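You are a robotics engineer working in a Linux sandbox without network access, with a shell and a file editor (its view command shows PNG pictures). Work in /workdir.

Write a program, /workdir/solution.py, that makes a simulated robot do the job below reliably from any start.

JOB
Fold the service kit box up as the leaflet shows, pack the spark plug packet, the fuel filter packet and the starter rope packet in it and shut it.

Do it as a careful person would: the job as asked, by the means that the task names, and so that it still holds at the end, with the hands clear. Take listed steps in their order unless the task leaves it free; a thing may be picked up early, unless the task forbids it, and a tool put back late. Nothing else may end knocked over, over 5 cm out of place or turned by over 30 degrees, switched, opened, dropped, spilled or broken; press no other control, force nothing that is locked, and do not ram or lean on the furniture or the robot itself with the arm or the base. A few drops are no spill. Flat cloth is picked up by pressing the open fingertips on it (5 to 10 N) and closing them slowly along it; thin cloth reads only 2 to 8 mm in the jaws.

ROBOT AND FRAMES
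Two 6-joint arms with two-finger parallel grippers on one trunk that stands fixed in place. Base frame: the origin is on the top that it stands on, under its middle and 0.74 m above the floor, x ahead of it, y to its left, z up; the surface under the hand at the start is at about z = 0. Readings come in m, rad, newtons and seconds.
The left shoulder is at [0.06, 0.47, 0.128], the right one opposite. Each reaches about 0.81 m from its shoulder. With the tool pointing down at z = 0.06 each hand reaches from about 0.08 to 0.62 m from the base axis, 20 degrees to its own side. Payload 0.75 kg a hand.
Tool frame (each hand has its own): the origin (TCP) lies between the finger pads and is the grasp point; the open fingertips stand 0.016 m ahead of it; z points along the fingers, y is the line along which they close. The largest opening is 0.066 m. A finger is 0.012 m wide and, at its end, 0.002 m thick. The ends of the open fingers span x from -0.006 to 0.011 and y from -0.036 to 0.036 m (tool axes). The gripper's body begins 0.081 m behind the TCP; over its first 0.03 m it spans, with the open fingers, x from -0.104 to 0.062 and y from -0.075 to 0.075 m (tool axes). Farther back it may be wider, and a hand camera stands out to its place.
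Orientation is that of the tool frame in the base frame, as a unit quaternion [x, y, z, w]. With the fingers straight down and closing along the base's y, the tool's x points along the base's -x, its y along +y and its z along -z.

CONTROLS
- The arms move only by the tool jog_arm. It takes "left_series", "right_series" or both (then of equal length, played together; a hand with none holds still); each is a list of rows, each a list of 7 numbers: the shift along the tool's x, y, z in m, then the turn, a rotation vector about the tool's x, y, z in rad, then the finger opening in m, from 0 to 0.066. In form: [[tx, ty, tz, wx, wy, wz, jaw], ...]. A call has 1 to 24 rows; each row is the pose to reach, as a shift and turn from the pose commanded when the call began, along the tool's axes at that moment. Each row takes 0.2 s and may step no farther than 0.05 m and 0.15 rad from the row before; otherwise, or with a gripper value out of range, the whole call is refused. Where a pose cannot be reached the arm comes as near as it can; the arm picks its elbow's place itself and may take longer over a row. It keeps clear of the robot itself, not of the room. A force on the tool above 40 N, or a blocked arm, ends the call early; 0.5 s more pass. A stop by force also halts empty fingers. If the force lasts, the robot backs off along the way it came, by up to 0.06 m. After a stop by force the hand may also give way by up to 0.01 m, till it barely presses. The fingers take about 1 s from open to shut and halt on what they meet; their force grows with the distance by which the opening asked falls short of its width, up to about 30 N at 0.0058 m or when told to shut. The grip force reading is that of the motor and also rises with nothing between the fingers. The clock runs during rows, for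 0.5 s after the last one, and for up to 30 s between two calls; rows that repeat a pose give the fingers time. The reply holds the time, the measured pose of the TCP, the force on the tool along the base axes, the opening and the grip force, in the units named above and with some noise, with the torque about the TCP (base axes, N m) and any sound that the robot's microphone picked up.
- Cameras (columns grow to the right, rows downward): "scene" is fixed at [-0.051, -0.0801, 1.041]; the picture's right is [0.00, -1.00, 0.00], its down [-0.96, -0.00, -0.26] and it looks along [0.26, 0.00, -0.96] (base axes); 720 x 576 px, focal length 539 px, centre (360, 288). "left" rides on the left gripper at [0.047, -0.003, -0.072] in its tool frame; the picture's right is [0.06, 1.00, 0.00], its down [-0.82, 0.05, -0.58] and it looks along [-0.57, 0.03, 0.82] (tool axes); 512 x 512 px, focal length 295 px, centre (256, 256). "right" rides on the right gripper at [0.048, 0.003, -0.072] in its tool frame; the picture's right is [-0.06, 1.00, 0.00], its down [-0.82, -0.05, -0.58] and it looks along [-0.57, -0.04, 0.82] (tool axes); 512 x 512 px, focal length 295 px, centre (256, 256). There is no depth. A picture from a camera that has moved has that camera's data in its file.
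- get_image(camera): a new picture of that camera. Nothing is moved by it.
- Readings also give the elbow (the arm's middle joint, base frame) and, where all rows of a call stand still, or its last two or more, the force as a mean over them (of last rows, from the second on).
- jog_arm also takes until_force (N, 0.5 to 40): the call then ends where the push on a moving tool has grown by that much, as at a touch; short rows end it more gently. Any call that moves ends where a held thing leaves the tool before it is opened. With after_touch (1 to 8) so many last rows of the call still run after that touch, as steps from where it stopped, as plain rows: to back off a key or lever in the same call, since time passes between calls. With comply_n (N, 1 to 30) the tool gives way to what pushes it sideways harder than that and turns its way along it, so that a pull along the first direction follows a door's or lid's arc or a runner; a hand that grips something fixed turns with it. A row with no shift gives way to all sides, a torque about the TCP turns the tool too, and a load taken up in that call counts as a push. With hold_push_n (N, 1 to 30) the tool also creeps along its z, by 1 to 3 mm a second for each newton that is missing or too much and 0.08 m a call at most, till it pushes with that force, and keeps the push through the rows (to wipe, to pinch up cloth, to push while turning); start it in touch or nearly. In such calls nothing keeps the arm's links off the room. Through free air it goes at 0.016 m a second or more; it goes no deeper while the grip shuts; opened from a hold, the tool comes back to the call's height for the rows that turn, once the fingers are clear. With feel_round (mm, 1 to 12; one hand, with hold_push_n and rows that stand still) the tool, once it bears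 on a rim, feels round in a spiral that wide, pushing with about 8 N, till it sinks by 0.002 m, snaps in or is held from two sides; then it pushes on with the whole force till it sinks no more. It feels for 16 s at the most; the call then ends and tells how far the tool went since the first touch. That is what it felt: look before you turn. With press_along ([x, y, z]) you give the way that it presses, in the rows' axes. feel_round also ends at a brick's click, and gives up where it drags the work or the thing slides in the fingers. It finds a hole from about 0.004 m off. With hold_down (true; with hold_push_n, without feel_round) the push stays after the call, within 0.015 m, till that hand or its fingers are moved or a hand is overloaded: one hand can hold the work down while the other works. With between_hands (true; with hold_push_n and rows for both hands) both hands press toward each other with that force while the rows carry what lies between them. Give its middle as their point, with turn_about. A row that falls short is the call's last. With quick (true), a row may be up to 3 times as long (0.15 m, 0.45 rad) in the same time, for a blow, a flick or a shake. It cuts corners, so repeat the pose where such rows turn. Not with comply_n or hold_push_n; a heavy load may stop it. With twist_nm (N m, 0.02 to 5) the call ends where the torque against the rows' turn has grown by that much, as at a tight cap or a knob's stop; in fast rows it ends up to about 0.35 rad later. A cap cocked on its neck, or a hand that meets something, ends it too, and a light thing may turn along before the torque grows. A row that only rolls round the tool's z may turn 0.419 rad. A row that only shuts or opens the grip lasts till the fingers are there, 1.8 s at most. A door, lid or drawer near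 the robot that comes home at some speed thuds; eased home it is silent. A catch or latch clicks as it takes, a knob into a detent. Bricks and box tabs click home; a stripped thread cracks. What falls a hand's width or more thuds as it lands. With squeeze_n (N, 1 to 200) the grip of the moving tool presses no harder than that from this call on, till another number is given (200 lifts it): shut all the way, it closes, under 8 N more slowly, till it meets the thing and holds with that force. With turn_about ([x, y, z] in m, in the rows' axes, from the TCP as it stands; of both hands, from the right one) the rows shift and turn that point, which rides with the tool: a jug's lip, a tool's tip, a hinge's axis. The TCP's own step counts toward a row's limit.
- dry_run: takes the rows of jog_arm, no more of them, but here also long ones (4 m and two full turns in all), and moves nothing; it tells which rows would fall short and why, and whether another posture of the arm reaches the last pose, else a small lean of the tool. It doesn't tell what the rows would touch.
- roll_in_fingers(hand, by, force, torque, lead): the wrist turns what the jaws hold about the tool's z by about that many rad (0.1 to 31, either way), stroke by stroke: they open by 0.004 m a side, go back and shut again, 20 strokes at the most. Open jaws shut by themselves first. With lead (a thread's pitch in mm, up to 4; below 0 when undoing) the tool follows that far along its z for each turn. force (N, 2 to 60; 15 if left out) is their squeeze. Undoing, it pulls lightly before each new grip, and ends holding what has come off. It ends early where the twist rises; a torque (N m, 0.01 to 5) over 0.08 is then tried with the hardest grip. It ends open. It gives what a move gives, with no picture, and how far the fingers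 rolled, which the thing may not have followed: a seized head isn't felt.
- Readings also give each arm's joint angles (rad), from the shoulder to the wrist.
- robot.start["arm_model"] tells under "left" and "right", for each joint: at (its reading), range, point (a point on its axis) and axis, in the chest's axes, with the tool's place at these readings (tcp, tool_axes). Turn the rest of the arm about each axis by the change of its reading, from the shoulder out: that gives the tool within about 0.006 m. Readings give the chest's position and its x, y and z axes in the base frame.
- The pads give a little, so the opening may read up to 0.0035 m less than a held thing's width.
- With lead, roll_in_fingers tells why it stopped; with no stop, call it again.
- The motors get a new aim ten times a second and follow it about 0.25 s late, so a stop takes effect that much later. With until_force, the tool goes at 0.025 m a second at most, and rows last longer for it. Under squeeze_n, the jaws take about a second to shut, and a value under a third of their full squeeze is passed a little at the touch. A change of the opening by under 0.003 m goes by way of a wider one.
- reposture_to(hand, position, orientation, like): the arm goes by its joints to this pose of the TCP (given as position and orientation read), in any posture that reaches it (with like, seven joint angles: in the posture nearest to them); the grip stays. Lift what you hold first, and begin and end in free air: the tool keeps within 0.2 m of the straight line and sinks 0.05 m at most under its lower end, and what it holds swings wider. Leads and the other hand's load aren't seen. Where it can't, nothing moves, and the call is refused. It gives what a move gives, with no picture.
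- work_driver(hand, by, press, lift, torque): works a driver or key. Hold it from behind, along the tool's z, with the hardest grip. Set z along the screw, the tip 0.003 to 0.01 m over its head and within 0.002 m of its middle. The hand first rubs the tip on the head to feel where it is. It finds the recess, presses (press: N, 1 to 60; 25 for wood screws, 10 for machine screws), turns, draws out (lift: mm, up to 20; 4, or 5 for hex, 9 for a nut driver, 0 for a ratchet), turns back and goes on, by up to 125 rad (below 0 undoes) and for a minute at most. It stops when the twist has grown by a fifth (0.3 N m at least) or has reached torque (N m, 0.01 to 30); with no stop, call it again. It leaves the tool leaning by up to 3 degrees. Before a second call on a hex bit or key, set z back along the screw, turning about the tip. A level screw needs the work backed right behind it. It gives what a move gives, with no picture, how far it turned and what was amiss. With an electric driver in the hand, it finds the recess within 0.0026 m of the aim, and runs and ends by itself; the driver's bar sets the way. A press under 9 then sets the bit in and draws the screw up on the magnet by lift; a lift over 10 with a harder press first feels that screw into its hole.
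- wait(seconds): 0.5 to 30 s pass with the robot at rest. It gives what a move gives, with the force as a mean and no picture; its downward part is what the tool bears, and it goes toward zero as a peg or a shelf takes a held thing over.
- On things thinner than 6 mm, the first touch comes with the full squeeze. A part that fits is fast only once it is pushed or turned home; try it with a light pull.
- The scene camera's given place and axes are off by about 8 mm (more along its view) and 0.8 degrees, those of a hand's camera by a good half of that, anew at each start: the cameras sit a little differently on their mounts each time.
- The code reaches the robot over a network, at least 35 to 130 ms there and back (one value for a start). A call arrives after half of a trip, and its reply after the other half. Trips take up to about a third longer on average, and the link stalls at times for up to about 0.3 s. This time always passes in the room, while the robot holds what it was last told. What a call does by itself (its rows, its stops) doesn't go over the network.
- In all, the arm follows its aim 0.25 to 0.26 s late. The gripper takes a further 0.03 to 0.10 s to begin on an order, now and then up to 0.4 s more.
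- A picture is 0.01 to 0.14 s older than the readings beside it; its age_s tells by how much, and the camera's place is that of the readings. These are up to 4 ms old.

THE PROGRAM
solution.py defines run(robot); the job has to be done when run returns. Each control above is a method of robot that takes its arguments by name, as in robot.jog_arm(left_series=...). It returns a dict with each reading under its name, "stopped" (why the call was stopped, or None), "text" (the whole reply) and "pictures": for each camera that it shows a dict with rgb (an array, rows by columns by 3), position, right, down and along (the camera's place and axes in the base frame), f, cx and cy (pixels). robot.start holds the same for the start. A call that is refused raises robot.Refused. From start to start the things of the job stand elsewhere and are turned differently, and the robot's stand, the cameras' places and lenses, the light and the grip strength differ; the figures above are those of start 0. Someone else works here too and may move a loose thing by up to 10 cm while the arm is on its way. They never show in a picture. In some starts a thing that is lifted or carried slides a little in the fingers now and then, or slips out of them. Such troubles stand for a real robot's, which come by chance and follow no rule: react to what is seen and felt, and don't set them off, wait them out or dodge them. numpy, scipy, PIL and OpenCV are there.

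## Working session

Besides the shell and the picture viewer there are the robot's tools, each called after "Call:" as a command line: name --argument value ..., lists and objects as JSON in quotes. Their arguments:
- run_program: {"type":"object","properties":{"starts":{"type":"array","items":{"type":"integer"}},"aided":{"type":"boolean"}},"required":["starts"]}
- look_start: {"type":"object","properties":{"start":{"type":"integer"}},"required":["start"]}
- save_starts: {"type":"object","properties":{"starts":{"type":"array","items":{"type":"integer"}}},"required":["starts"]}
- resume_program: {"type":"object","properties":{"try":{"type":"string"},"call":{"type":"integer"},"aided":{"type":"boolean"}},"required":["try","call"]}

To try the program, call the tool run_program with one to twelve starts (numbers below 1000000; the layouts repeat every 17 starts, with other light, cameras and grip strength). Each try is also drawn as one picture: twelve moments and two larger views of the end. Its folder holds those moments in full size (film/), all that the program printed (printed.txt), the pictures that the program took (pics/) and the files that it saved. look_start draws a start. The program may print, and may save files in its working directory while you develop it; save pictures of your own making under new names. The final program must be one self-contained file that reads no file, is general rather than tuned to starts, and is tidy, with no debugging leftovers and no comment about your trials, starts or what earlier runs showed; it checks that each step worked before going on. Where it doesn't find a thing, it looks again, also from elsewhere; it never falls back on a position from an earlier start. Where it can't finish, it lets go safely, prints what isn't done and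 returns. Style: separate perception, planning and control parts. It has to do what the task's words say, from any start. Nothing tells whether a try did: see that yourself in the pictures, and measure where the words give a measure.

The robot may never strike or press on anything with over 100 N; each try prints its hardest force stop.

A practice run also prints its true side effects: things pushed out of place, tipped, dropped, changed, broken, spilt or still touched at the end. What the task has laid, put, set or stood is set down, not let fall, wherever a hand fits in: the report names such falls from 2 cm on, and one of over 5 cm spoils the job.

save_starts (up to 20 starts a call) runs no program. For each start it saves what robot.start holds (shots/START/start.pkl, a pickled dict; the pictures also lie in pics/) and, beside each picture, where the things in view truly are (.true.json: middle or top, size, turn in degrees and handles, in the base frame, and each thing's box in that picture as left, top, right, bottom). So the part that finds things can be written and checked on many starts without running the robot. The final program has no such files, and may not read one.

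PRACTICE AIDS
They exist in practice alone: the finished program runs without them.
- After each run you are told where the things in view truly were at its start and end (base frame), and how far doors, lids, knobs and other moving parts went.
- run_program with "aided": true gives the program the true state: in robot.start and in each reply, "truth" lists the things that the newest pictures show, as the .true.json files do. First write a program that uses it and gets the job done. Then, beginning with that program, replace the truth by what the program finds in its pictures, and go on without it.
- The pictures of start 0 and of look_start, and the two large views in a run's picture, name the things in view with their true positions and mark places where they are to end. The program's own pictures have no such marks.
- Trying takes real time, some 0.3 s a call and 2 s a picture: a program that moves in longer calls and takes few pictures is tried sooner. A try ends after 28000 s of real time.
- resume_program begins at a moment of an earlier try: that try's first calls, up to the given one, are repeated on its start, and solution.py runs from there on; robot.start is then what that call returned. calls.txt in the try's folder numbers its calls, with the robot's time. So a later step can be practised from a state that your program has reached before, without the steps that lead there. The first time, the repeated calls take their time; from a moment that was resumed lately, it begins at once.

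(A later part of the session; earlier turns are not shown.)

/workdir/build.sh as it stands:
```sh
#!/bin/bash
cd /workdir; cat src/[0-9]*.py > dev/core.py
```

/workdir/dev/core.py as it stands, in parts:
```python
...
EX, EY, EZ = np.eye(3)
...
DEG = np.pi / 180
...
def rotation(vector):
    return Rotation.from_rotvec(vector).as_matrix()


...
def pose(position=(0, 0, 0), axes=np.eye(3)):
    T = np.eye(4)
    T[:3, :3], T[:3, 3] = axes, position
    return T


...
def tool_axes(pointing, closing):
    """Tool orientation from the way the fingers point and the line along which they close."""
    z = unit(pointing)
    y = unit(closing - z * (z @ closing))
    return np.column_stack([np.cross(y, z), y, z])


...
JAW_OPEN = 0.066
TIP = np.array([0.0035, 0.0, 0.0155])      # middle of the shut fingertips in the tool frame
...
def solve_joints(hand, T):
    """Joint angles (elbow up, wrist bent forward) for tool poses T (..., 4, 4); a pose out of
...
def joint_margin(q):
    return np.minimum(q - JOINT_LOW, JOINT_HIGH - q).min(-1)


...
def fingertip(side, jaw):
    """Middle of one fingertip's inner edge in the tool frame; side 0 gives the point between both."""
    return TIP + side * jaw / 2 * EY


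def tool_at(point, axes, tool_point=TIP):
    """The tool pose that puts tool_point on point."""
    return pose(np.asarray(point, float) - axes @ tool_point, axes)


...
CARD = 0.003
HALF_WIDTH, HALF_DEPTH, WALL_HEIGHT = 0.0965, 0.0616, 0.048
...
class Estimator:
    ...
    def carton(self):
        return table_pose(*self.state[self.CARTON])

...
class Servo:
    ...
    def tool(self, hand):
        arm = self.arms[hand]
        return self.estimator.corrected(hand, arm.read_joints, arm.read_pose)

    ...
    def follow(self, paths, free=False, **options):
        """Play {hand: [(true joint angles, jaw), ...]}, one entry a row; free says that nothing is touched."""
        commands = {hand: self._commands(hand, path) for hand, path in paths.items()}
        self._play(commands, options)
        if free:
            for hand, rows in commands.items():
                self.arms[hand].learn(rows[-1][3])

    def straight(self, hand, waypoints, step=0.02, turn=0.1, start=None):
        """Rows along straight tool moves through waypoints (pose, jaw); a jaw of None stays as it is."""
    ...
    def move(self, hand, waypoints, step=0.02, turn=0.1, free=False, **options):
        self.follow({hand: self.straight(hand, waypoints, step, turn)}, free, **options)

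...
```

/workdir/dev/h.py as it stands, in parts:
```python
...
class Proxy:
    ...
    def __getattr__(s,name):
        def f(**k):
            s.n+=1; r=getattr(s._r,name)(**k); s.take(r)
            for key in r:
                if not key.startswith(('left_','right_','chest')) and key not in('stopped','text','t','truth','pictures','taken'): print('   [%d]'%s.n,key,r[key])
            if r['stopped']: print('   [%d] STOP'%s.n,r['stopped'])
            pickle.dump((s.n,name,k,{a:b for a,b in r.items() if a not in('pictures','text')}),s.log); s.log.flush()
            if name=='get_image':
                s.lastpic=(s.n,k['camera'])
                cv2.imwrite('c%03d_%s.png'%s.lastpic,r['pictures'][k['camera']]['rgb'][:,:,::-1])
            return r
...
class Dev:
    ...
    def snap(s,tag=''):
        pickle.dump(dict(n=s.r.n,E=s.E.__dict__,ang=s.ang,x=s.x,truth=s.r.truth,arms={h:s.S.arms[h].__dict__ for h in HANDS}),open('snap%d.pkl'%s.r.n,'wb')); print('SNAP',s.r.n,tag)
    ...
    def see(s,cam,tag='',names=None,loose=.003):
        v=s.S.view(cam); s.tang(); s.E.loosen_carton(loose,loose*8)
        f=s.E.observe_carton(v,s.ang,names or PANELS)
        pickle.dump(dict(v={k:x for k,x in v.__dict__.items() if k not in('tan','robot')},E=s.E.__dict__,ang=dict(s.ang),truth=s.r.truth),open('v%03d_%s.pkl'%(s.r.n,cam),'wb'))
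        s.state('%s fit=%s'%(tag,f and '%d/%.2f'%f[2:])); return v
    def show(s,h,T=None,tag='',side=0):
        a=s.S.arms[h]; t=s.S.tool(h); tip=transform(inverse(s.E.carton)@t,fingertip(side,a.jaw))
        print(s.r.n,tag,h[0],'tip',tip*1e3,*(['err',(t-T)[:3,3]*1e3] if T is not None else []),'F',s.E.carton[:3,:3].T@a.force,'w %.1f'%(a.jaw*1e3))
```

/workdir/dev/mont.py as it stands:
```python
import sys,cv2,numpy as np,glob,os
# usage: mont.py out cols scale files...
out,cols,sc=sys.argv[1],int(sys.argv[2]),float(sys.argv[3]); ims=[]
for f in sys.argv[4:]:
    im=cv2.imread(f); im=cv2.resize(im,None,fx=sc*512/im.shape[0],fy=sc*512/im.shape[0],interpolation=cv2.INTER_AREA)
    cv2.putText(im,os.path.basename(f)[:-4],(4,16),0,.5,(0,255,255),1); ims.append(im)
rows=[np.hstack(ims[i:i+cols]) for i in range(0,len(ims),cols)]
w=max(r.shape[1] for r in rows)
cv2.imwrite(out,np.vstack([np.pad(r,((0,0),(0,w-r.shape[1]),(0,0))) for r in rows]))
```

```bash
cd /workdir
sed -i "s/if not key.startswith(('left_','right_','chest'))/if not key.startswith(('left_','right_','chest')) and 'joints allow' not in key/" dev/h.py
cat > dev/ex.py <<'E'
from h import *
def lean_axes(inward,lean,roll=1,side=0.):
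    # tool leaning back from the push direction; roll=+1: tool +y is inward
    z=-EZ*np.cos(lean)+inward*np.sin(lean); z=rotation(inward*side)@z
    return tool_axes(z,roll*inward)
def best(hand,C,cands):
    sc=[min(joint_margin(solve_joints(hand,C@T)) for T,_ in w) for w in cands]; i=int(np.argmax(sc)); print('  variant',i,np.round(np.array(sc)*100)); return cands[i]
def goto(d,hand,T,jaw=None,h=.13):
    S=d.S; A=S.tool(hand); A2=A.copy(); A2[2,3]=max(A[2,3],h); B=T.copy(); B[2,3]=max(h,T[2,3])
    p=S.straight(hand,[(A2,None)],.035); q0=p[-1][0]; q1=solve_joints(hand,B); n=int(max(abs(q1-q0)/[.08,.08,.08,.12,.12,.14]))+1
    j=S.arms[hand].jaw_command if jaw is None else jaw
    p+=[(q0+(q1-q0)*k/n,j) for k in range(1,n+1)]+[(q,j) for q,_ in S.straight(hand,[(T,j)],.025,start=B)]
    S.follow({hand:p},free=True)
def hold(d,hand,xy,az,lean,jaw=.05,depth=.006,look=True):
    C=d.E.carton; back=np.array([np.cos(az),np.sin(az),0]); z=-EZ*np.cos(lean)-back*np.sin(lean)
    low=np.array([0.0085,0,.0155]) if lean>.05 else TIP
    R=tool_axes(z,np.cross(EZ,back))
    if R[2,0]>0: R=tool_axes(z,-np.cross(EZ,back))
    T=tool_at([*xy,CARD],R,low); print('hold margin',joint_margin(solve_joints(hand,C@T)))
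    goto(d,hand,C@pose(.04*EZ)@T,JAW_OPEN)
    if look: d.see(hand,'hold')
    C=d.E.carton
    d.S.move(hand,[(C@pose(.008*EZ)@T,jaw)],free=True); d.S.move(hand,[(C@pose(-depth*EZ)@T,None)],.005); d.show(hand,C@T,'held')
def fold_path(hinge,out,L,lean,roll,end,r,side=0.,pre=.004):
    R=lean_axes(-out,lean,roll,side); tp=fingertip(-roll,JAW_OPEN)
    at=lambda a,z:(tool_at(hinge*[1,1,0]+out*a+EZ*z,R,tp),JAW_OPEN)
    z0=.002*np.sin(lean)
    w=[at(L+.012,.03),at(L+.008,z0+.003),at(L+.004,z0-.002),at(L-pre,z0-.002)]
    knee=np.arcsin(r/L)
    for a in np.arange(8*DEG,knee,8*DEG): w.append(at((L-pre)*np.cos(a),.001+(L-pre)*np.sin(a)))
    for a in np.r_[np.arange(80*DEG,end,15*DEG),end]: w.append(at(r*np.cos(a)+.0015*np.sin(a),.0015+r*np.sin(a)-.0015*np.cos(a)))
    return w
E
cat > solution.py <<'E'
import sys; sys.path.insert(0,'/workdir/dev')
from ex import *
def run(robot):
    d=Dev(robot,('006_start4',33)); S,E=d.S,d.E
    hold(d,'left',(-.03,.03),125*DEG,30*DEG)
    hinge=np.array([HALF_WIDTH,0,0])
    w=best('right',E.carton,[fold_path(hinge,EX,.0474,20*DEG,r,165*DEG,.035) for r in(1,-1)])
    goto(d,'right',E.carton@w[0][0],JAW_OPEN); d.see('right'); C=E.carton; w=[(C@T,j) for T,j in w]; d.snap()
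    for part in (w[1:3],w[3:4],w[4:6],w[6:10],w[10:12],w[12:14],w[14:16],w[16:]):
        S.move('right',part,.008); d.show('right',part[-1][0]); d.see('right',loose=.001)
    S.move('right',[(pose(C[:3,:3]@[.02,0,.05])@w[-1][0],None),(pose(C[:3,:3]@[.05,0,.08])@w[-1][0],None)]); d.see('right'); d.snap()
E
```

```text
(no output)
```

Call:
resume_program --try "006_start4" --call 33 --aided true

```text
start 4: the program crashed; ended at 68 s after 20 calls; force stops 0; side effects: kit box is still touched; picture: runs/007_start4/film.png
truly, at the start (base frame, m): service kit box middle [0.214, -0.144, 0.002], turned -38.0 degrees; spark plug packet middle [0.087, 0.098, 0.01], turned 172.0 degrees; service kit box inside top [0.215, -0.143, 0.003], turned -38.0 degrees; fuel filter packet middle [0.237, 0.162, 0.01], turned 120.0 degrees; starter rope packet middle [0.677, 0.152, 0.009], turned 20.0 degrees; service kit box right back ear middle [0.36, -0.153, 0.002], turned to 0.0 degrees (shut 90.0, open 0.0); service kit box right side middle [0.308, -0.219, 0.002], turned to 0.0 degrees (shut 90.0, open 0.0); box leaflet middle [0.549, -0.132, 0.133], turned -105.0 degrees; service kit box right lid wing middle [0.404, -0.081, 0.002], turned to 0.0 degrees (shut 90.0, open 0.0); service kit box lid flap middle [0.363, 0.044, 0.002], turned to 0.0 degrees (shut 90.0, open 0.0); service kit box right front ear middle [0.253, -0.287, 0.002], turned to -0.0 degrees (shut 90.0, open 0.0); service kit box back wall middle [0.267, -0.077, 0.002], turned to -0.0 degrees (shut 90.0, open 0.0); service kit box left lid wing middle [0.232, 0.055, 0.002], turned to 0.0 degrees (shut 90.0, open 0.0); service kit box lid middle [0.316, -0.015, 0.002], turned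 to -0.0 degrees (shut 90.0, open 0.0); service kit box front wall middle [0.16, -0.211, 0.002], turned to -0.0 degrees (shut 90.0, open 0.0); service kit box wall top middle [0.144, -0.232, 0.002], turned to -0.0 degrees (shut 90.0, open 0.0)
truly, at the end (base frame, m): service kit box middle [0.214, -0.146, 0.002], turned -39.0 degrees; spark plug packet middle [0.087, 0.098, 0.01], turned 172.0 degrees; service kit box inside top [0.215, -0.144, 0.003], turned -39.0 degrees; starter rope packet middle [0.677, 0.152, 0.009], turned 20.0 degrees; service kit box back wall middle [0.267, -0.079, 0.002], turned to 0.0 degrees (shut 90.0, open 0.0); service kit box right side middle [0.307, -0.221, 0.002], turned to 1.0 degrees (shut 90.0, open 0.0); service kit box left side middle [0.12, -0.071, 0.002], turned to 0.0 degrees (shut 90.0, open 0.0); service kit box front wall middle [0.16, -0.212, 0.002], turned to -0.0 degrees (shut 90.0, open 0.0); service kit box left back ear middle [0.173, -0.005, 0.002], turned to 0.0 degrees (shut 90.0, open 0.0); service kit box right back ear middle [0.36, -0.154, 0.002], turned to 0.0 degrees (shut 90.0, open 0.0); service kit box wall top middle [0.144, -0.233, 0.002], turned to -0.0 degrees (shut 90.0, open 0.0); service kit box right front ear middle [0.253, -0.289, 0.002], turned to -0.0 degrees (shut 90.0, open 0.0); service kit box lid middle [0.317, -0.016, 0.002], turned to -0.0 degrees (shut 90.0, open 0.0); service kit box left front ear middle [0.065, -0.139, 0.002], turned to -0.0 degrees (shut 90.0, open 0.0); service kit box inner wall middle [0.127, -0.254, 0.002], turned to -0.0 degrees (shut 90.0, open 0.0); service kit box left lid wing middle [0.233, 0.054, 0.002], turned to 0.0 degrees (shut 90.0, open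 0.0)
truly, parts that move: service kit box right back ear turns from 90 (shut) to 0 (open) degrees: 0 at the start, 0 to 0 on the way, 0 at the end; service kit box right side turns from 90 (shut) to 0 (open) degrees: 0 at the start, 0 to 1 on the way, 1 at the end; service kit box right lid wing turns from 90 (shut) to 0 (open) degrees: 0 at the start, 0 to 0 on the way, 0 at the end; service kit box lid flap turns from 90 (shut) to 0 (open) degrees: 0 at the start, 0 to 0 on the way, 0 at the end; service kit box right front ear turns from 90 (shut) to 0 (open) degrees: -0 at the start, -0 to -0 on the way, -0 at the end; service kit box back wall turns from 90 (shut) to 0 (open) degrees: -0 at the start, -0 to -0 on the way, 0 at the end; service kit box left lid wing turns from 90 (shut) to 0 (open) degrees: 0 at the start, 0 to 0 on the way, 0 at the end; service kit box lid turns from 90 (shut) to 0 (open) degrees: -0 at the start, -0 to -0 on the way, -0 at the end
hold margin 0.3406618319818075
35 hold fit=223/0.81 box [0.214, -0.144, 0.002] -38.0 0 
37 held l tip [-26.3  26.1   6.5] err [ 0.7 -0.8  1. ] F [ 1.2 -1.1  8.8] w 49.7
  variant 0 [68. 13.]
39  fit=226/0.80 box [0.214, -0.145, 0.002] -38.0 0 
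SNAP 39 
40  r tip [117.9  -0.7  12.2] err [ 0.3 -1.2  2.2] F [ 5.8  2.5 15. ] w 65.7
41  fit=218/0.97 box [0.214, -0.145, 0.002] -38.0 0 
42  r tip [112.2   0.7  12.2] err [ 2.6 -1.7  2.3] F [ 7.6 11.5 -0.7] w 66.0
43  fit=211/0.97 box [0.214, -0.145, 0.002] -38.0 0 
44  r tip [107.2   1.7  24.7] err [0.4 0.9 0.5] F [-0.6 -0.6 -7.9] w 66.0
45  fit=212/0.85 box [0.214, -0.146, 0.002] -39.0 0 
46  r tip [73.   0.4 47.9] err [-0.6 -0.2  1. ] F [ 3.6 12.8 -1.8] w 66.0
47  fit=246/0.77 box [0.214, -0.146, 0.002] -39.0 0 
48  r tip [53.9  1.2 47.2] err [-0.6  0.8  1. ] F [ 2.1 12.  -0.5] w 66.0
49  fit=198/0.72 box [0.214, -0.146, 0.002] -39.0 0 
50  r tip [43.7  0.6 36.6] err [ 3.3 -2.8  0.2] F [7.6 0.3 5.9] w 66.0
51  fit=190/0.75 box [0.214, -0.146, 0.002] -39.0 0 
52  r tip [33.9  0.5 22.5] err [ 1.5 -1.4 -0.8] F [2.8 2.7 4.3] w 66.0
53  fit=174/0.73 box [0.214, -0.146, 0.002] -39.0 0 
Traceback (most recent call last):
  File "solution.py", line 10, in run
    S.move('right',part,.008); d.show('right',part[-1][0]); d.see('right',loose=.001)
                                              ~~~~^^^^
IndexError: list index out of range
```

```bash
cd /workdir && ls -la . src dev runs && cat build.sh
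```

```text
.:
total 52
drwxr-xr-x  9 agent agent 4096 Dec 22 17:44 .
drwxr-xr-x 22 root  root  4096 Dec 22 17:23 ..
-rwxr-xr-x  1 agent agent   57 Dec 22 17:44 build.sh
drwxr-xr-x  3 agent agent 4096 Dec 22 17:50 dev
-rw-r--r--  1 agent agent 1477 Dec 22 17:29 geo.py
drwxr-xr-x  2 agent agent 4096 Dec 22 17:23 pics
drwxr-xr-x 10 agent agent 4096 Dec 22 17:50 runs
drwxr-xr-x 19 agent agent 4096 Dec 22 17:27 shots
-rw-r--r--  1 agent agent  719 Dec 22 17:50 solution.py
drwxr-xr-x  2 agent agent 4096 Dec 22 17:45 src
drwxr-xr-x  3 agent agent 4096 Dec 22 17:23 start0
drwxr-xr-x  2 agent agent 4096 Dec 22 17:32 v

dev:
total 56940
drwxr-xr-x 3 agent agent     4096 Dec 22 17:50 .
drwxr-xr-x 9 agent agent     4096 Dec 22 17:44 ..
drwxr-xr-x 2 agent agent     4096 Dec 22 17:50 __pycache__
-rw-r--r-- 1 agent agent 58211185 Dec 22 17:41 ba.pkl
-rw-r--r-- 1 agent agent     5623 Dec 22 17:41 ba.py
-rw-r--r-- 1 agent agent     2282 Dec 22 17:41 cal.py
-rw-r--r-- 1 agent agent    30819 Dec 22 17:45 core.py
-rw-r--r-- 1 agent agent     2064 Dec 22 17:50 ex.py
-rw-r--r-- 1 agent agent     1129 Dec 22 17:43 f2.py
-rw-r--r-- 1 agent agent      911 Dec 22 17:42 fing.py
-rw-r--r-- 1 agent agent      783 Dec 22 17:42 fr.py
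-rw-r--r-- 1 agent agent     3111 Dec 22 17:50 h.py
-rw-r--r-- 1 agent agent     1547 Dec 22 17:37 kin0.py
-rw-r--r-- 1 agent agent     3427 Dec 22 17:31 lib0.py
-rw-r--r-- 1 agent agent      553 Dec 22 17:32 mont.py
-rw-r--r-- 1 agent agent     1139 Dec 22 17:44 t_est.py

runs:
total 40
drwxr-xr-x 10 agent agent 4096 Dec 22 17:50 .
drwxr-xr-x  9 agent agent 4096 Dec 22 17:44 ..
drwxr-xr-x  4 agent agent 4096 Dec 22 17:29 002_start4
drwxr-xr-x  4 agent agent 4096 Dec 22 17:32 003_start4
drwxr-xr-x  4 agent agent 4096 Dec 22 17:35 004_start4
drwxr-xr-x  4 agent agent 4096 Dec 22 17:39 005_start10
drwxr-xr-x  4 agent agent 4096 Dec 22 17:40 005_start4
drwxr-xr-x  4 agent agent 4096 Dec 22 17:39 005_start6
drwxr-xr-x  4 agent agent 4096 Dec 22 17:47 006_start4
drwxr-xr-x  4 agent agent 4096 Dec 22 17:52 007_start4

src:
total 44
drwxr-xr-x 2 agent agent  4096 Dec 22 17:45 .
drwxr-xr-x 9 agent agent  4096 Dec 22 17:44 ..
-rw-r--r-- 1 agent agent 10287 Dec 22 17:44 10_geometry.py
-rw-r--r-- 1 agent agent 12860 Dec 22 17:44 20_perception.py
-rw-r--r-- 1 agent agent  7672 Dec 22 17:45 50_servo.py
#!/bin/bash
cd /workdir; cat src/[0-9]*.py > dev/core.py
```

```bash
cd /workdir && cat src/10_geometry.py src/50_servo.py
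```

```text
import itertools
from collections import namedtuple

import cv2
import numpy as np
from scipy.spatial.transform import Rotation

# ======================================================================================
# Geometry: poses (4 x 4 matrices), the arms and the carton
# ======================================================================================

EX, EY, EZ = np.eye(3)
HANDS = ("left", "right")
DEG = np.pi / 180


def unit(v):
    v = np.asarray(v, float)
    return v / np.maximum(np.linalg.norm(v, axis=-1, keepdims=True), 1e-12)


def rotation(vector):
    return Rotation.from_rotvec(vector).as_matrix()


def rotation_vector(matrix):
    return Rotation.from_matrix(matrix).as_rotvec()


def pose(position=(0, 0, 0), axes=np.eye(3)):
    T = np.eye(4)
    T[:3, :3], T[:3, 3] = axes, position
    return T


def inverse(T):
    return pose(-T[:3, :3].T @ T[:3, 3], T[:3, :3].T)


def transform(T, points):
    return np.asarray(points, float) @ T[:3, :3].T + T[:3, 3]


def table_pose(x, y, yaw):
    c, s = np.cos(yaw), np.sin(yaw)
    return np.array([[c, -s, 0, x], [s, c, 0, y], [0, 0, 1, 0], [0, 0, 0, 1.0]])


def turn_about(point, vector):
    R = rotation(vector)
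    return pose(point - R @ point, R)


def tool_axes(pointing, closing):
    """Tool orientation from the way the fingers point and the line along which they close."""
    z = unit(pointing)
    y = unit(closing - z * (z @ closing))
    return np.column_stack([np.cross(y, z), y, z])


def blend(A, B, t):
    turn = rotation_vector(A[:3, :3].T @ B[:3, :3])
    return pose(A[:3, 3] + t * (B[:3, 3] - A[:3, 3]), A[:3, :3] @ rotation(t * turn))


def wrap(angle):
    return (angle + np.pi) % (2 * np.pi) - np.pi


# ---- arms ----------------------------------------------------------------------------

SHOULDER = {"left": np.array([0.06, 0.47, 0.128]), "right": np.array([0.06, -0.47, 0.128])}
SENSE = {"left": -1.0, "right": 1.0}
UPPER_ARM, FOREARM, HAND_LENGTH, ELBOW_SET = 0.3059, 0.3, 0.2, 0.1962
JOINT_LOW = np.array([-2.9, -1.7, 0.35, -2.0, 0.3, -2.95])
JOINT_HIGH = np.array([2.9, 1.14, 3.0, 2.0, 2.1, 2.95])
JAW_OPEN = 0.066
TIP = np.array([0.0035, 0.0, 0.0155])      # middle of the shut fingertips in the tool frame


def _about(axis, angle):
    c, s = np.cos(angle), np.sin(angle)
    i, j = (axis + 1) % 3, (axis + 2) % 3
    R = np.zeros(np.shape(angle) + (3, 3))
    R[..., axis, axis] = 1
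    R[..., i, i] = R[..., j, j] = c
    R[..., j, i], R[..., i, j] = s, -s
    return R


def arm_chain(hand, q):
    """Tool poses, elbows and wrists for joint angles q (..., 6)."""
    q, s = np.asarray(q, float), SENSE[hand]
    waist = _about(2, s * q[..., 0])
    elbow = SHOULDER[hand] + UPPER_ARM * (waist @ _about(1, q[..., 1] + ELBOW_SET))[..., 2]
    forearm = waist @ _about(1, q[..., 1] + q[..., 2])
    wrist = elbow + FOREARM * forearm[..., 2]
    R = forearm @ _about(2, s * q[..., 3]) @ _about(1, q[..., 4]) @ _about(2, s * q[..., 5])
    T = np.zeros(q.shape[:-1] + (4, 4))
    T[..., :3, :3], T[..., :3, 3], T[..., 3, 3] = R, wrist + HAND_LENGTH * R[..., 2], 1
    return T, elbow, wrist


def forward(hand, q):
    return arm_chain(hand, q)[0]


def solve_joints(hand, T):
    """Joint angles (elbow up, wrist bent forward) for tool poses T (..., 4, 4); a pose out of
    reach gives the stretched arm, which lies outside the joint limits."""
    s, R = SENSE[hand], T[..., :3, :3]
    d = T[..., :3, 3] - HAND_LENGTH * R[..., 2] - SHOULDER[hand]
    yaw = np.arctan2(d[..., 1], d[..., 0])
    cos = np.clip(((d * d).sum(-1) - UPPER_ARM ** 2 - FOREARM ** 2) / (2 * UPPER_ARM * FOREARM), -1, 1)
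    bend = np.arccos(cos)
    lift = (np.arctan2(np.hypot(d[..., 0], d[..., 1]), d[..., 2])
            - np.arctan2(FOREARM * np.sin(bend), UPPER_ARM + FOREARM * cos))
    M = np.swapaxes(_about(2, yaw) @ _about(1, lift + bend), -1, -2) @ R
    return np.stack([s * yaw, lift - ELBOW_SET, bend + ELBOW_SET, s * np.arctan2(M[..., 1, 2], M[..., 0, 2]),
                     np.arccos(np.clip(M[..., 2, 2], -1, 1)), s * np.arctan2(M[..., 2, 1], -M[..., 2, 0])], -1)


def joint_margin(q):
    return np.minimum(q - JOINT_LOW, JOINT_HIGH - q).min(-1)


def joint_axes(hand, q):
    """Direction of each joint's axis and a point on it."""
    (T, elbow, wrist), s = arm_chain(hand, q), SENSE[hand]
    waist = _about(2, s * q[0])
    forearm = waist @ _about(1, q[1] + q[2])
    axes = [s * EZ, waist[:, 1], waist[:, 1], s * forearm[:, 2], (forearm @ _about(2, s * q[3]))[:, 1], s * T[:3, 2]]
    return np.array(axes), np.array([SHOULDER[hand], SHOULDER[hand], elbow, wrist, wrist, wrist])


def gravity_torque(hand, q):
    (T, elbow, wrist), (axes, points) = arm_chain(hand, q), joint_axes(hand, q)
    links = [(0.8, 0.35 * SHOULDER[hand] + 0.65 * elbow, 2), (0.75, 0.4 * elbow + 0.6 * wrist, 3),
             (0.65, wrist + T[:3, :3] @ [-0.01, 0, 0.085], 6)]
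    torque = np.zeros(6)
    for mass, centre, n in links:
        torque[:n] += (np.cross(centre - points[:n], -9.81 * mass * EZ) * axes[:n]).sum(1)
    return torque


def fingertip(side, jaw):
    """Middle of one fingertip's inner edge in the tool frame; side 0 gives the point between both."""
    return TIP + side * jaw / 2 * EY


def tool_at(point, axes, tool_point=TIP):
    """The tool pose that puts tool_point on point."""
    return pose(np.asarray(point, float) - axes @ tool_point, axes)


# ---- carton --------------------------------------------------------------------------
# Carton frame: origin on the table under the middle of the floor, x across, y towards the lid.

CARD = 0.003
HALF_WIDTH, HALF_DEPTH, WALL_HEIGHT = 0.0965, 0.0616, 0.048
EAR_HINGE, WING_HINGE, LID_HINGE, FLAP_HINGE = 0.0584, 0.092, 0.1085, 0.2216

Panel = namedtuple("Panel", "parent hinge outward outline cut")


def _panel(parent, hinge, outward, corners, creases, mirror=1):
    """corners run anticlockwise, in mm on the flat blank; creases numbers the sides that are not cut."""
    outline = np.array(corners, float) * [mirror, 1] / 1000
    cut = [(outline[i], outline[(i + 1) % len(outline)])[::mirror] for i in range(len(outline)) if i not in creases]
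    return Panel(parent, np.array([hinge[0] * mirror, hinge[1], CARD / 2]),
                 np.array([outward[0] * mirror, outward[1], 0.0]), outline[::mirror], cut)


def _both_halves(corners):
    return corners + [(-x, y) for x, y in corners[::-1]]


def _blank():
    floor = _panel(None, (0, 0), (0, 1), _both_halves([(96.5, -61.6), (96.5, 61.6)]), range(4))
    for x0, x1 in ((0.035, 0.0715), (-0.0715, -0.035)):
        slot = np.array([(x0, -0.0528), (x1, -0.0528), (x1, -0.0571), (x0, -0.0571)])
        floor.cut.extend(zip(slot, np.roll(slot, -1, 0)))
    panels = {
        "floor": floor,
        "front wall": _panel("floor", (0, -HALF_DEPTH), (0, -1), _both_halves([(98.2, -109.2), (98.2, -61.6)]), (1, 3)),
        "wall top": _panel("front wall", (0, -0.1087), (0, -1), _both_halves([(93.9, -115.6), (94.3, -109.2)]), (1, 3)),
        "inner wall": _panel("wall top", (0, -0.1156), (0, -1), _both_halves(
            [(36.2, -160.8), (37.2, -163.8), (69.4, -163.8), (70.4, -160.8), (91.2, -160.8), (93.9, -115.6)]), (5,)),
        "back wall": _panel("floor", (0, HALF_DEPTH), (0, 1), _both_halves([(96.9, 61.6), (96.9, 108.5)]), (1, 3)),
        "lid": _panel("back wall", (0, LID_HINGE), (0, 1), _both_halves([(93, 108.5), (93, 222.5)]), range(4)),
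        "flap": _panel("lid", (0, FLAP_HINGE), (0, 1), _both_halves([(87.5, 222.5), (75.9, 261.8)]), (3,)),
    }
    for name, s in (("left", -1), ("right", 1)):
        side = name + " side"
        panels[side] = _panel("floor", (HALF_WIDTH, 0), (1, 0),
                              [(96.5, -58.4), (143.9, -58.4), (143.9, 58.4), (96.5, 58.4)], (0, 2, 3), s)
        panels[name + " front ear"] = _panel(
            side, (0.121, -EAR_HINGE), (0, -1),
            [(99.9, -58.4), (99.9, -118.3), (131.9, -118.3), (142, -98.2), (142, -58.4)], (4,), s)
        panels[name + " back ear"] = _panel(
            side, (0.121, EAR_HINGE), (0, 1), [(99.9, 58.4), (142, 58.4), (142, 93.3), (132, 113.4), (99.9, 113.4)], (0,), s)
        panels[name + " wing"] = _panel(
            "lid", (WING_HINGE, 0.165), (1, 0), [(93, 115.5), (102.5, 117.7), (114.8, 129.4), (123.8, 143.3),
                                                 (131.5, 158.6), (131.5, 200.9), (93, 216)], (6,), s)
    return panels


PANELS = _blank()
FLAT = {name: 0.0 for name in PANELS}


def panel_poses(angles):
    """For each panel, the pose that takes its points from the flat blank to their folded places."""
    poses = {"floor": np.eye(4)}
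    for name, panel in PANELS.items():
        if panel.parent:
            poses[name] = poses[panel.parent] @ turn_about(panel.hinge, angles[name] * np.cross(panel.outward, EZ))
    return poses


def inside_outline(outline, points):
    """Which of the points (..., 2) lie in the polygon."""
    a, b = outline, np.roll(outline, -1, 0)
    x, y = points[..., 0, None], points[..., 1, None]
    crossing = a[:, 0] + (y - a[:, 1]) * (b[:, 0] - a[:, 0]) / np.where(b[:, 1] == a[:, 1], 1, b[:, 1] - a[:, 1])
    return (((a[:, 1] > y) != (b[:, 1] > y)) & (x < crossing)).sum(-1) % 2 == 1


def along_segments(segments, spacing):
    """Evenly spread points on line segments, with the direction of the segment at each."""
    points, directions = [], []
    for a, b in segments:
        n = max(1, int(np.linalg.norm(b - a) / spacing))
        points.append(a + np.outer(np.arange(1, n + 1) / (n + 1), b - a))
        directions.append(np.tile(unit(b - a), (n, 1)))
    return np.vstack(points), np.vstack(directions)


def lifted(points, z):
    return np.concatenate([points, np.full(np.shape(points)[:-1] + (1,), z)], -1)


def _face_points(outline, spacing):
    low, high = outline.min(0), outline.max(0)
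    counts = np.maximum(np.round((high - low) / spacing), 1).astype(int)
    grid = np.stack(np.meshgrid(*[(np.arange(n) + 0.5) / n for n in counts]), -1).reshape(-1, 2)
    points = low + grid * (high - low)
    return points[inside_outline(outline, points)]


CUT_EDGES = {name: along_segments(panel.cut, 0.003) for name, panel in PANELS.items() if panel.cut}
FACE_POINTS = {name: _face_points(panel.outline, 0.012) for name, panel in PANELS.items()}


# ======================================================================================
# Control: the arms
# ======================================================================================


class Trouble(Exception):
    """A step did not work."""


class Arm:
    """One arm's latest readings, its last command, and a learnt model of how it trails commands."""

    def __init__(self, hand):
        self.hand = hand
        self.command, self.jaw_command = None, JAW_OPEN
        self.heading = np.zeros(6)
        # per joint: lag by friction (rad) and sag per unit of gravity torque (rad per N m)
        self.trail = np.array([[2.4, 0], [17.5, -3.6], [7, -1.9], [2, -20], [3, -16], [4, 0]]) / 1000
        self.trail_spread = np.array([np.diag([a, b]) ** 2.0 for a, b in
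                                      np.array([[1, 0], [3, 0.5], [2, 0.5], [1, 8], [1, 6], [1.5, 0]]) / 1000])

    def read(self, reply):
        self.read_pose = pose(reply[self.hand + "_position"],
                              Rotation.from_quat(reply[self.hand + "_orientation"]).as_matrix())
        self.read_joints = np.delete(reply[self.hand + "_joint angles"], 2)
        self.jaw = reply[self.hand + "_grip_width"]
        self.force = np.array(reply[self.hand + "_contact_force"])

    def lead(self, joints, heading):
        """How far the command must lie beyond joints for the arm to get there."""
        return self.trail[:, 0] * heading + self.trail[:, 1] * gravity_torque(self.hand, joints)

    def learn(self, moving):
        """Refine the trailing model from where the joints that were moving have come to rest."""
        lag = solve_joints(self.hand, self.command) - self.read_joints
        for j, terms in enumerate(np.column_stack([self.heading, gravity_torque(self.hand, self.read_joints)])):
            if moving[j]:
                gain = self.trail_spread[j] @ terms / (terms @ self.trail_spread[j] @ terms + 0.002 ** 2)
                self.trail[j] += gain * np.clip(lag[j] - terms @ self.trail[j], -0.006, 0.006)
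                self.trail_spread[j] -= np.outer(gain, terms @ self.trail_spread[j])


class Servo:
    """Moves the true tool poses along given paths, allowing for joint offsets, friction and sag."""

    ROWS = 24

    def __init__(self, robot, estimator):
        self.robot, self.estimator = robot, estimator
        self.arms = {hand: Arm(hand) for hand in HANDS}
        self.heard = []
        self._read(robot.start)
        for hand in HANDS:
            self._guess_command(hand)

    def _read(self, reply):
        self.reply = reply
        for arm in self.arms.values():
            arm.read(reply)

    def _guess_command(self, hand):
        arm = self.arms[hand]
        arm.command = forward(hand, arm.read_joints + arm.lead(arm.read_joints, np.zeros(6)))

    def joints(self, hand):
        return solve_joints(hand, self.tool(hand))

    def tool(self, hand):
        arm = self.arms[hand]
        return self.estimator.corrected(hand, arm.read_joints, arm.read_pose)

    def view(self, camera, picture=None):
        picture = picture or self.robot.get_image(camera=camera)["pictures"][camera]
        if camera == "scene":
            return View(camera, picture)
        arm = self.arms[camera]
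        return View(camera, picture, arm.read_joints, arm.read_pose, arm.jaw)

    def wait(self, seconds):
        self._read(self.robot.wait(seconds=seconds))

    def reposture(self, hand, joints):
        """Go by the joints to a posture; this also makes the commanded pose known exactly."""
        arm = self.arms[hand]
        target = joints - self.estimator.offsets(hand)
        arm.heading = np.sign(target - arm.read_joints)
        target = target + arm.lead(target, arm.heading)
        T = forward(hand, target)
        self._read(self.robot.reposture_to(hand=hand, position=T[:3, 3].tolist(), like=np.insert(target, 2, 0).tolist(),
                                           orientation=Rotation.from_matrix(T[:3, :3]).as_quat().tolist()))
        arm.command = T

    def _commands(self, hand, path):
        """Commanded poses, jaw openings and joint headings that make the arm pass through path."""
        arm, rows = self.arms[hand], []
        last, heading, command = arm.read_joints.copy(), arm.heading, arm.command
        for joints, jaw in path:
            joints = joints - self.estimator.offsets(hand)
            change = joints - last
            moving = np.abs(change) > 0.0012
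            heading, last = np.where(moving, np.sign(change), heading), np.where(moving, joints, last)
            target = forward(hand, joints + arm.lead(joints, heading))
            step = pose_step(command, target)
            parts = int(max(np.linalg.norm(step[:3]) / 0.048, np.linalg.norm(step[3:]) / 0.145)) + 1
            rows += [(blend(command, target, k / parts), jaw, heading, np.abs(change) > 0.004) for k in range(1, parts + 1)]
            command = target
        return rows

    def _play(self, commands, options):
        count = max(len(rows) for rows in commands.values())
        commands = {hand: rows + rows[-1:] * (count - len(rows)) for hand, rows in commands.items()}
        for first in range(0, count, self.ROWS):
            series = {hand + "_series": [[*pose_step(self.arms[hand].command, row[0]).tolist(), float(row[1])]
                                         for row in rows[first:first + self.ROWS]] for hand, rows in commands.items()}
            self._read(self.robot.jog_arm(**series, **options))
            for hand, rows in commands.items():
                arm = self.arms[hand]
                arm.command, arm.jaw_command, arm.heading = rows[first:first + self.ROWS][-1][:3]
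            if self.reply["stopped"]:
                for hand in commands:
                    self._guess_command(hand)
                raise Trouble("the arm stopped: " + self.reply["stopped"])

    def follow(self, paths, free=False, **options):
        """Play {hand: [(true joint angles, jaw), ...]}, one entry a row; free says that nothing is touched."""
        commands = {hand: self._commands(hand, path) for hand, path in paths.items()}
        self._play(commands, options)
        if free:
            for hand, rows in commands.items():
                self.arms[hand].learn(rows[-1][3])

    def straight(self, hand, waypoints, step=0.02, turn=0.1, start=None):
        """Rows along straight tool moves through waypoints (pose, jaw); a jaw of None stays as it is."""
        last, jaw, path = self.tool(hand) if start is None else start, self.arms[hand].jaw_command, []
        for T, next_jaw in waypoints:
            next_jaw = jaw if next_jaw is None else next_jaw
            move = pose_step(last, T)
            n = max(1, int(np.ceil(max(np.linalg.norm(move[:3]) / step, np.linalg.norm(move[3:]) / turn,
                                       abs(next_jaw - jaw) / 0.012))))
            path += [(solve_joints(hand, blend(last, T, k / n)), jaw + (next_jaw - jaw) * k / n) for k in range(1, n + 1)]
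            last, jaw = T, next_jaw
        return path

    def move(self, hand, waypoints, step=0.02, turn=0.1, free=False, **options):
        self.follow({hand: self.straight(hand, waypoints, step, turn)}, free, **options)

    def settle(self, hand, T, within=0.0012):
        """Correct what is left of the error at T, in free air."""
        for _ in range(3):
            if np.linalg.norm(self.tool(hand)[:3, 3] - T[:3, 3]) < within:
                return
            self.move(hand, [(T, None)])

    def grip(self, hand, jaw, **options):
        arm = self.arms[hand]
        self._play({hand: [(arm.command, jaw, arm.heading)] * 2}, options)
```

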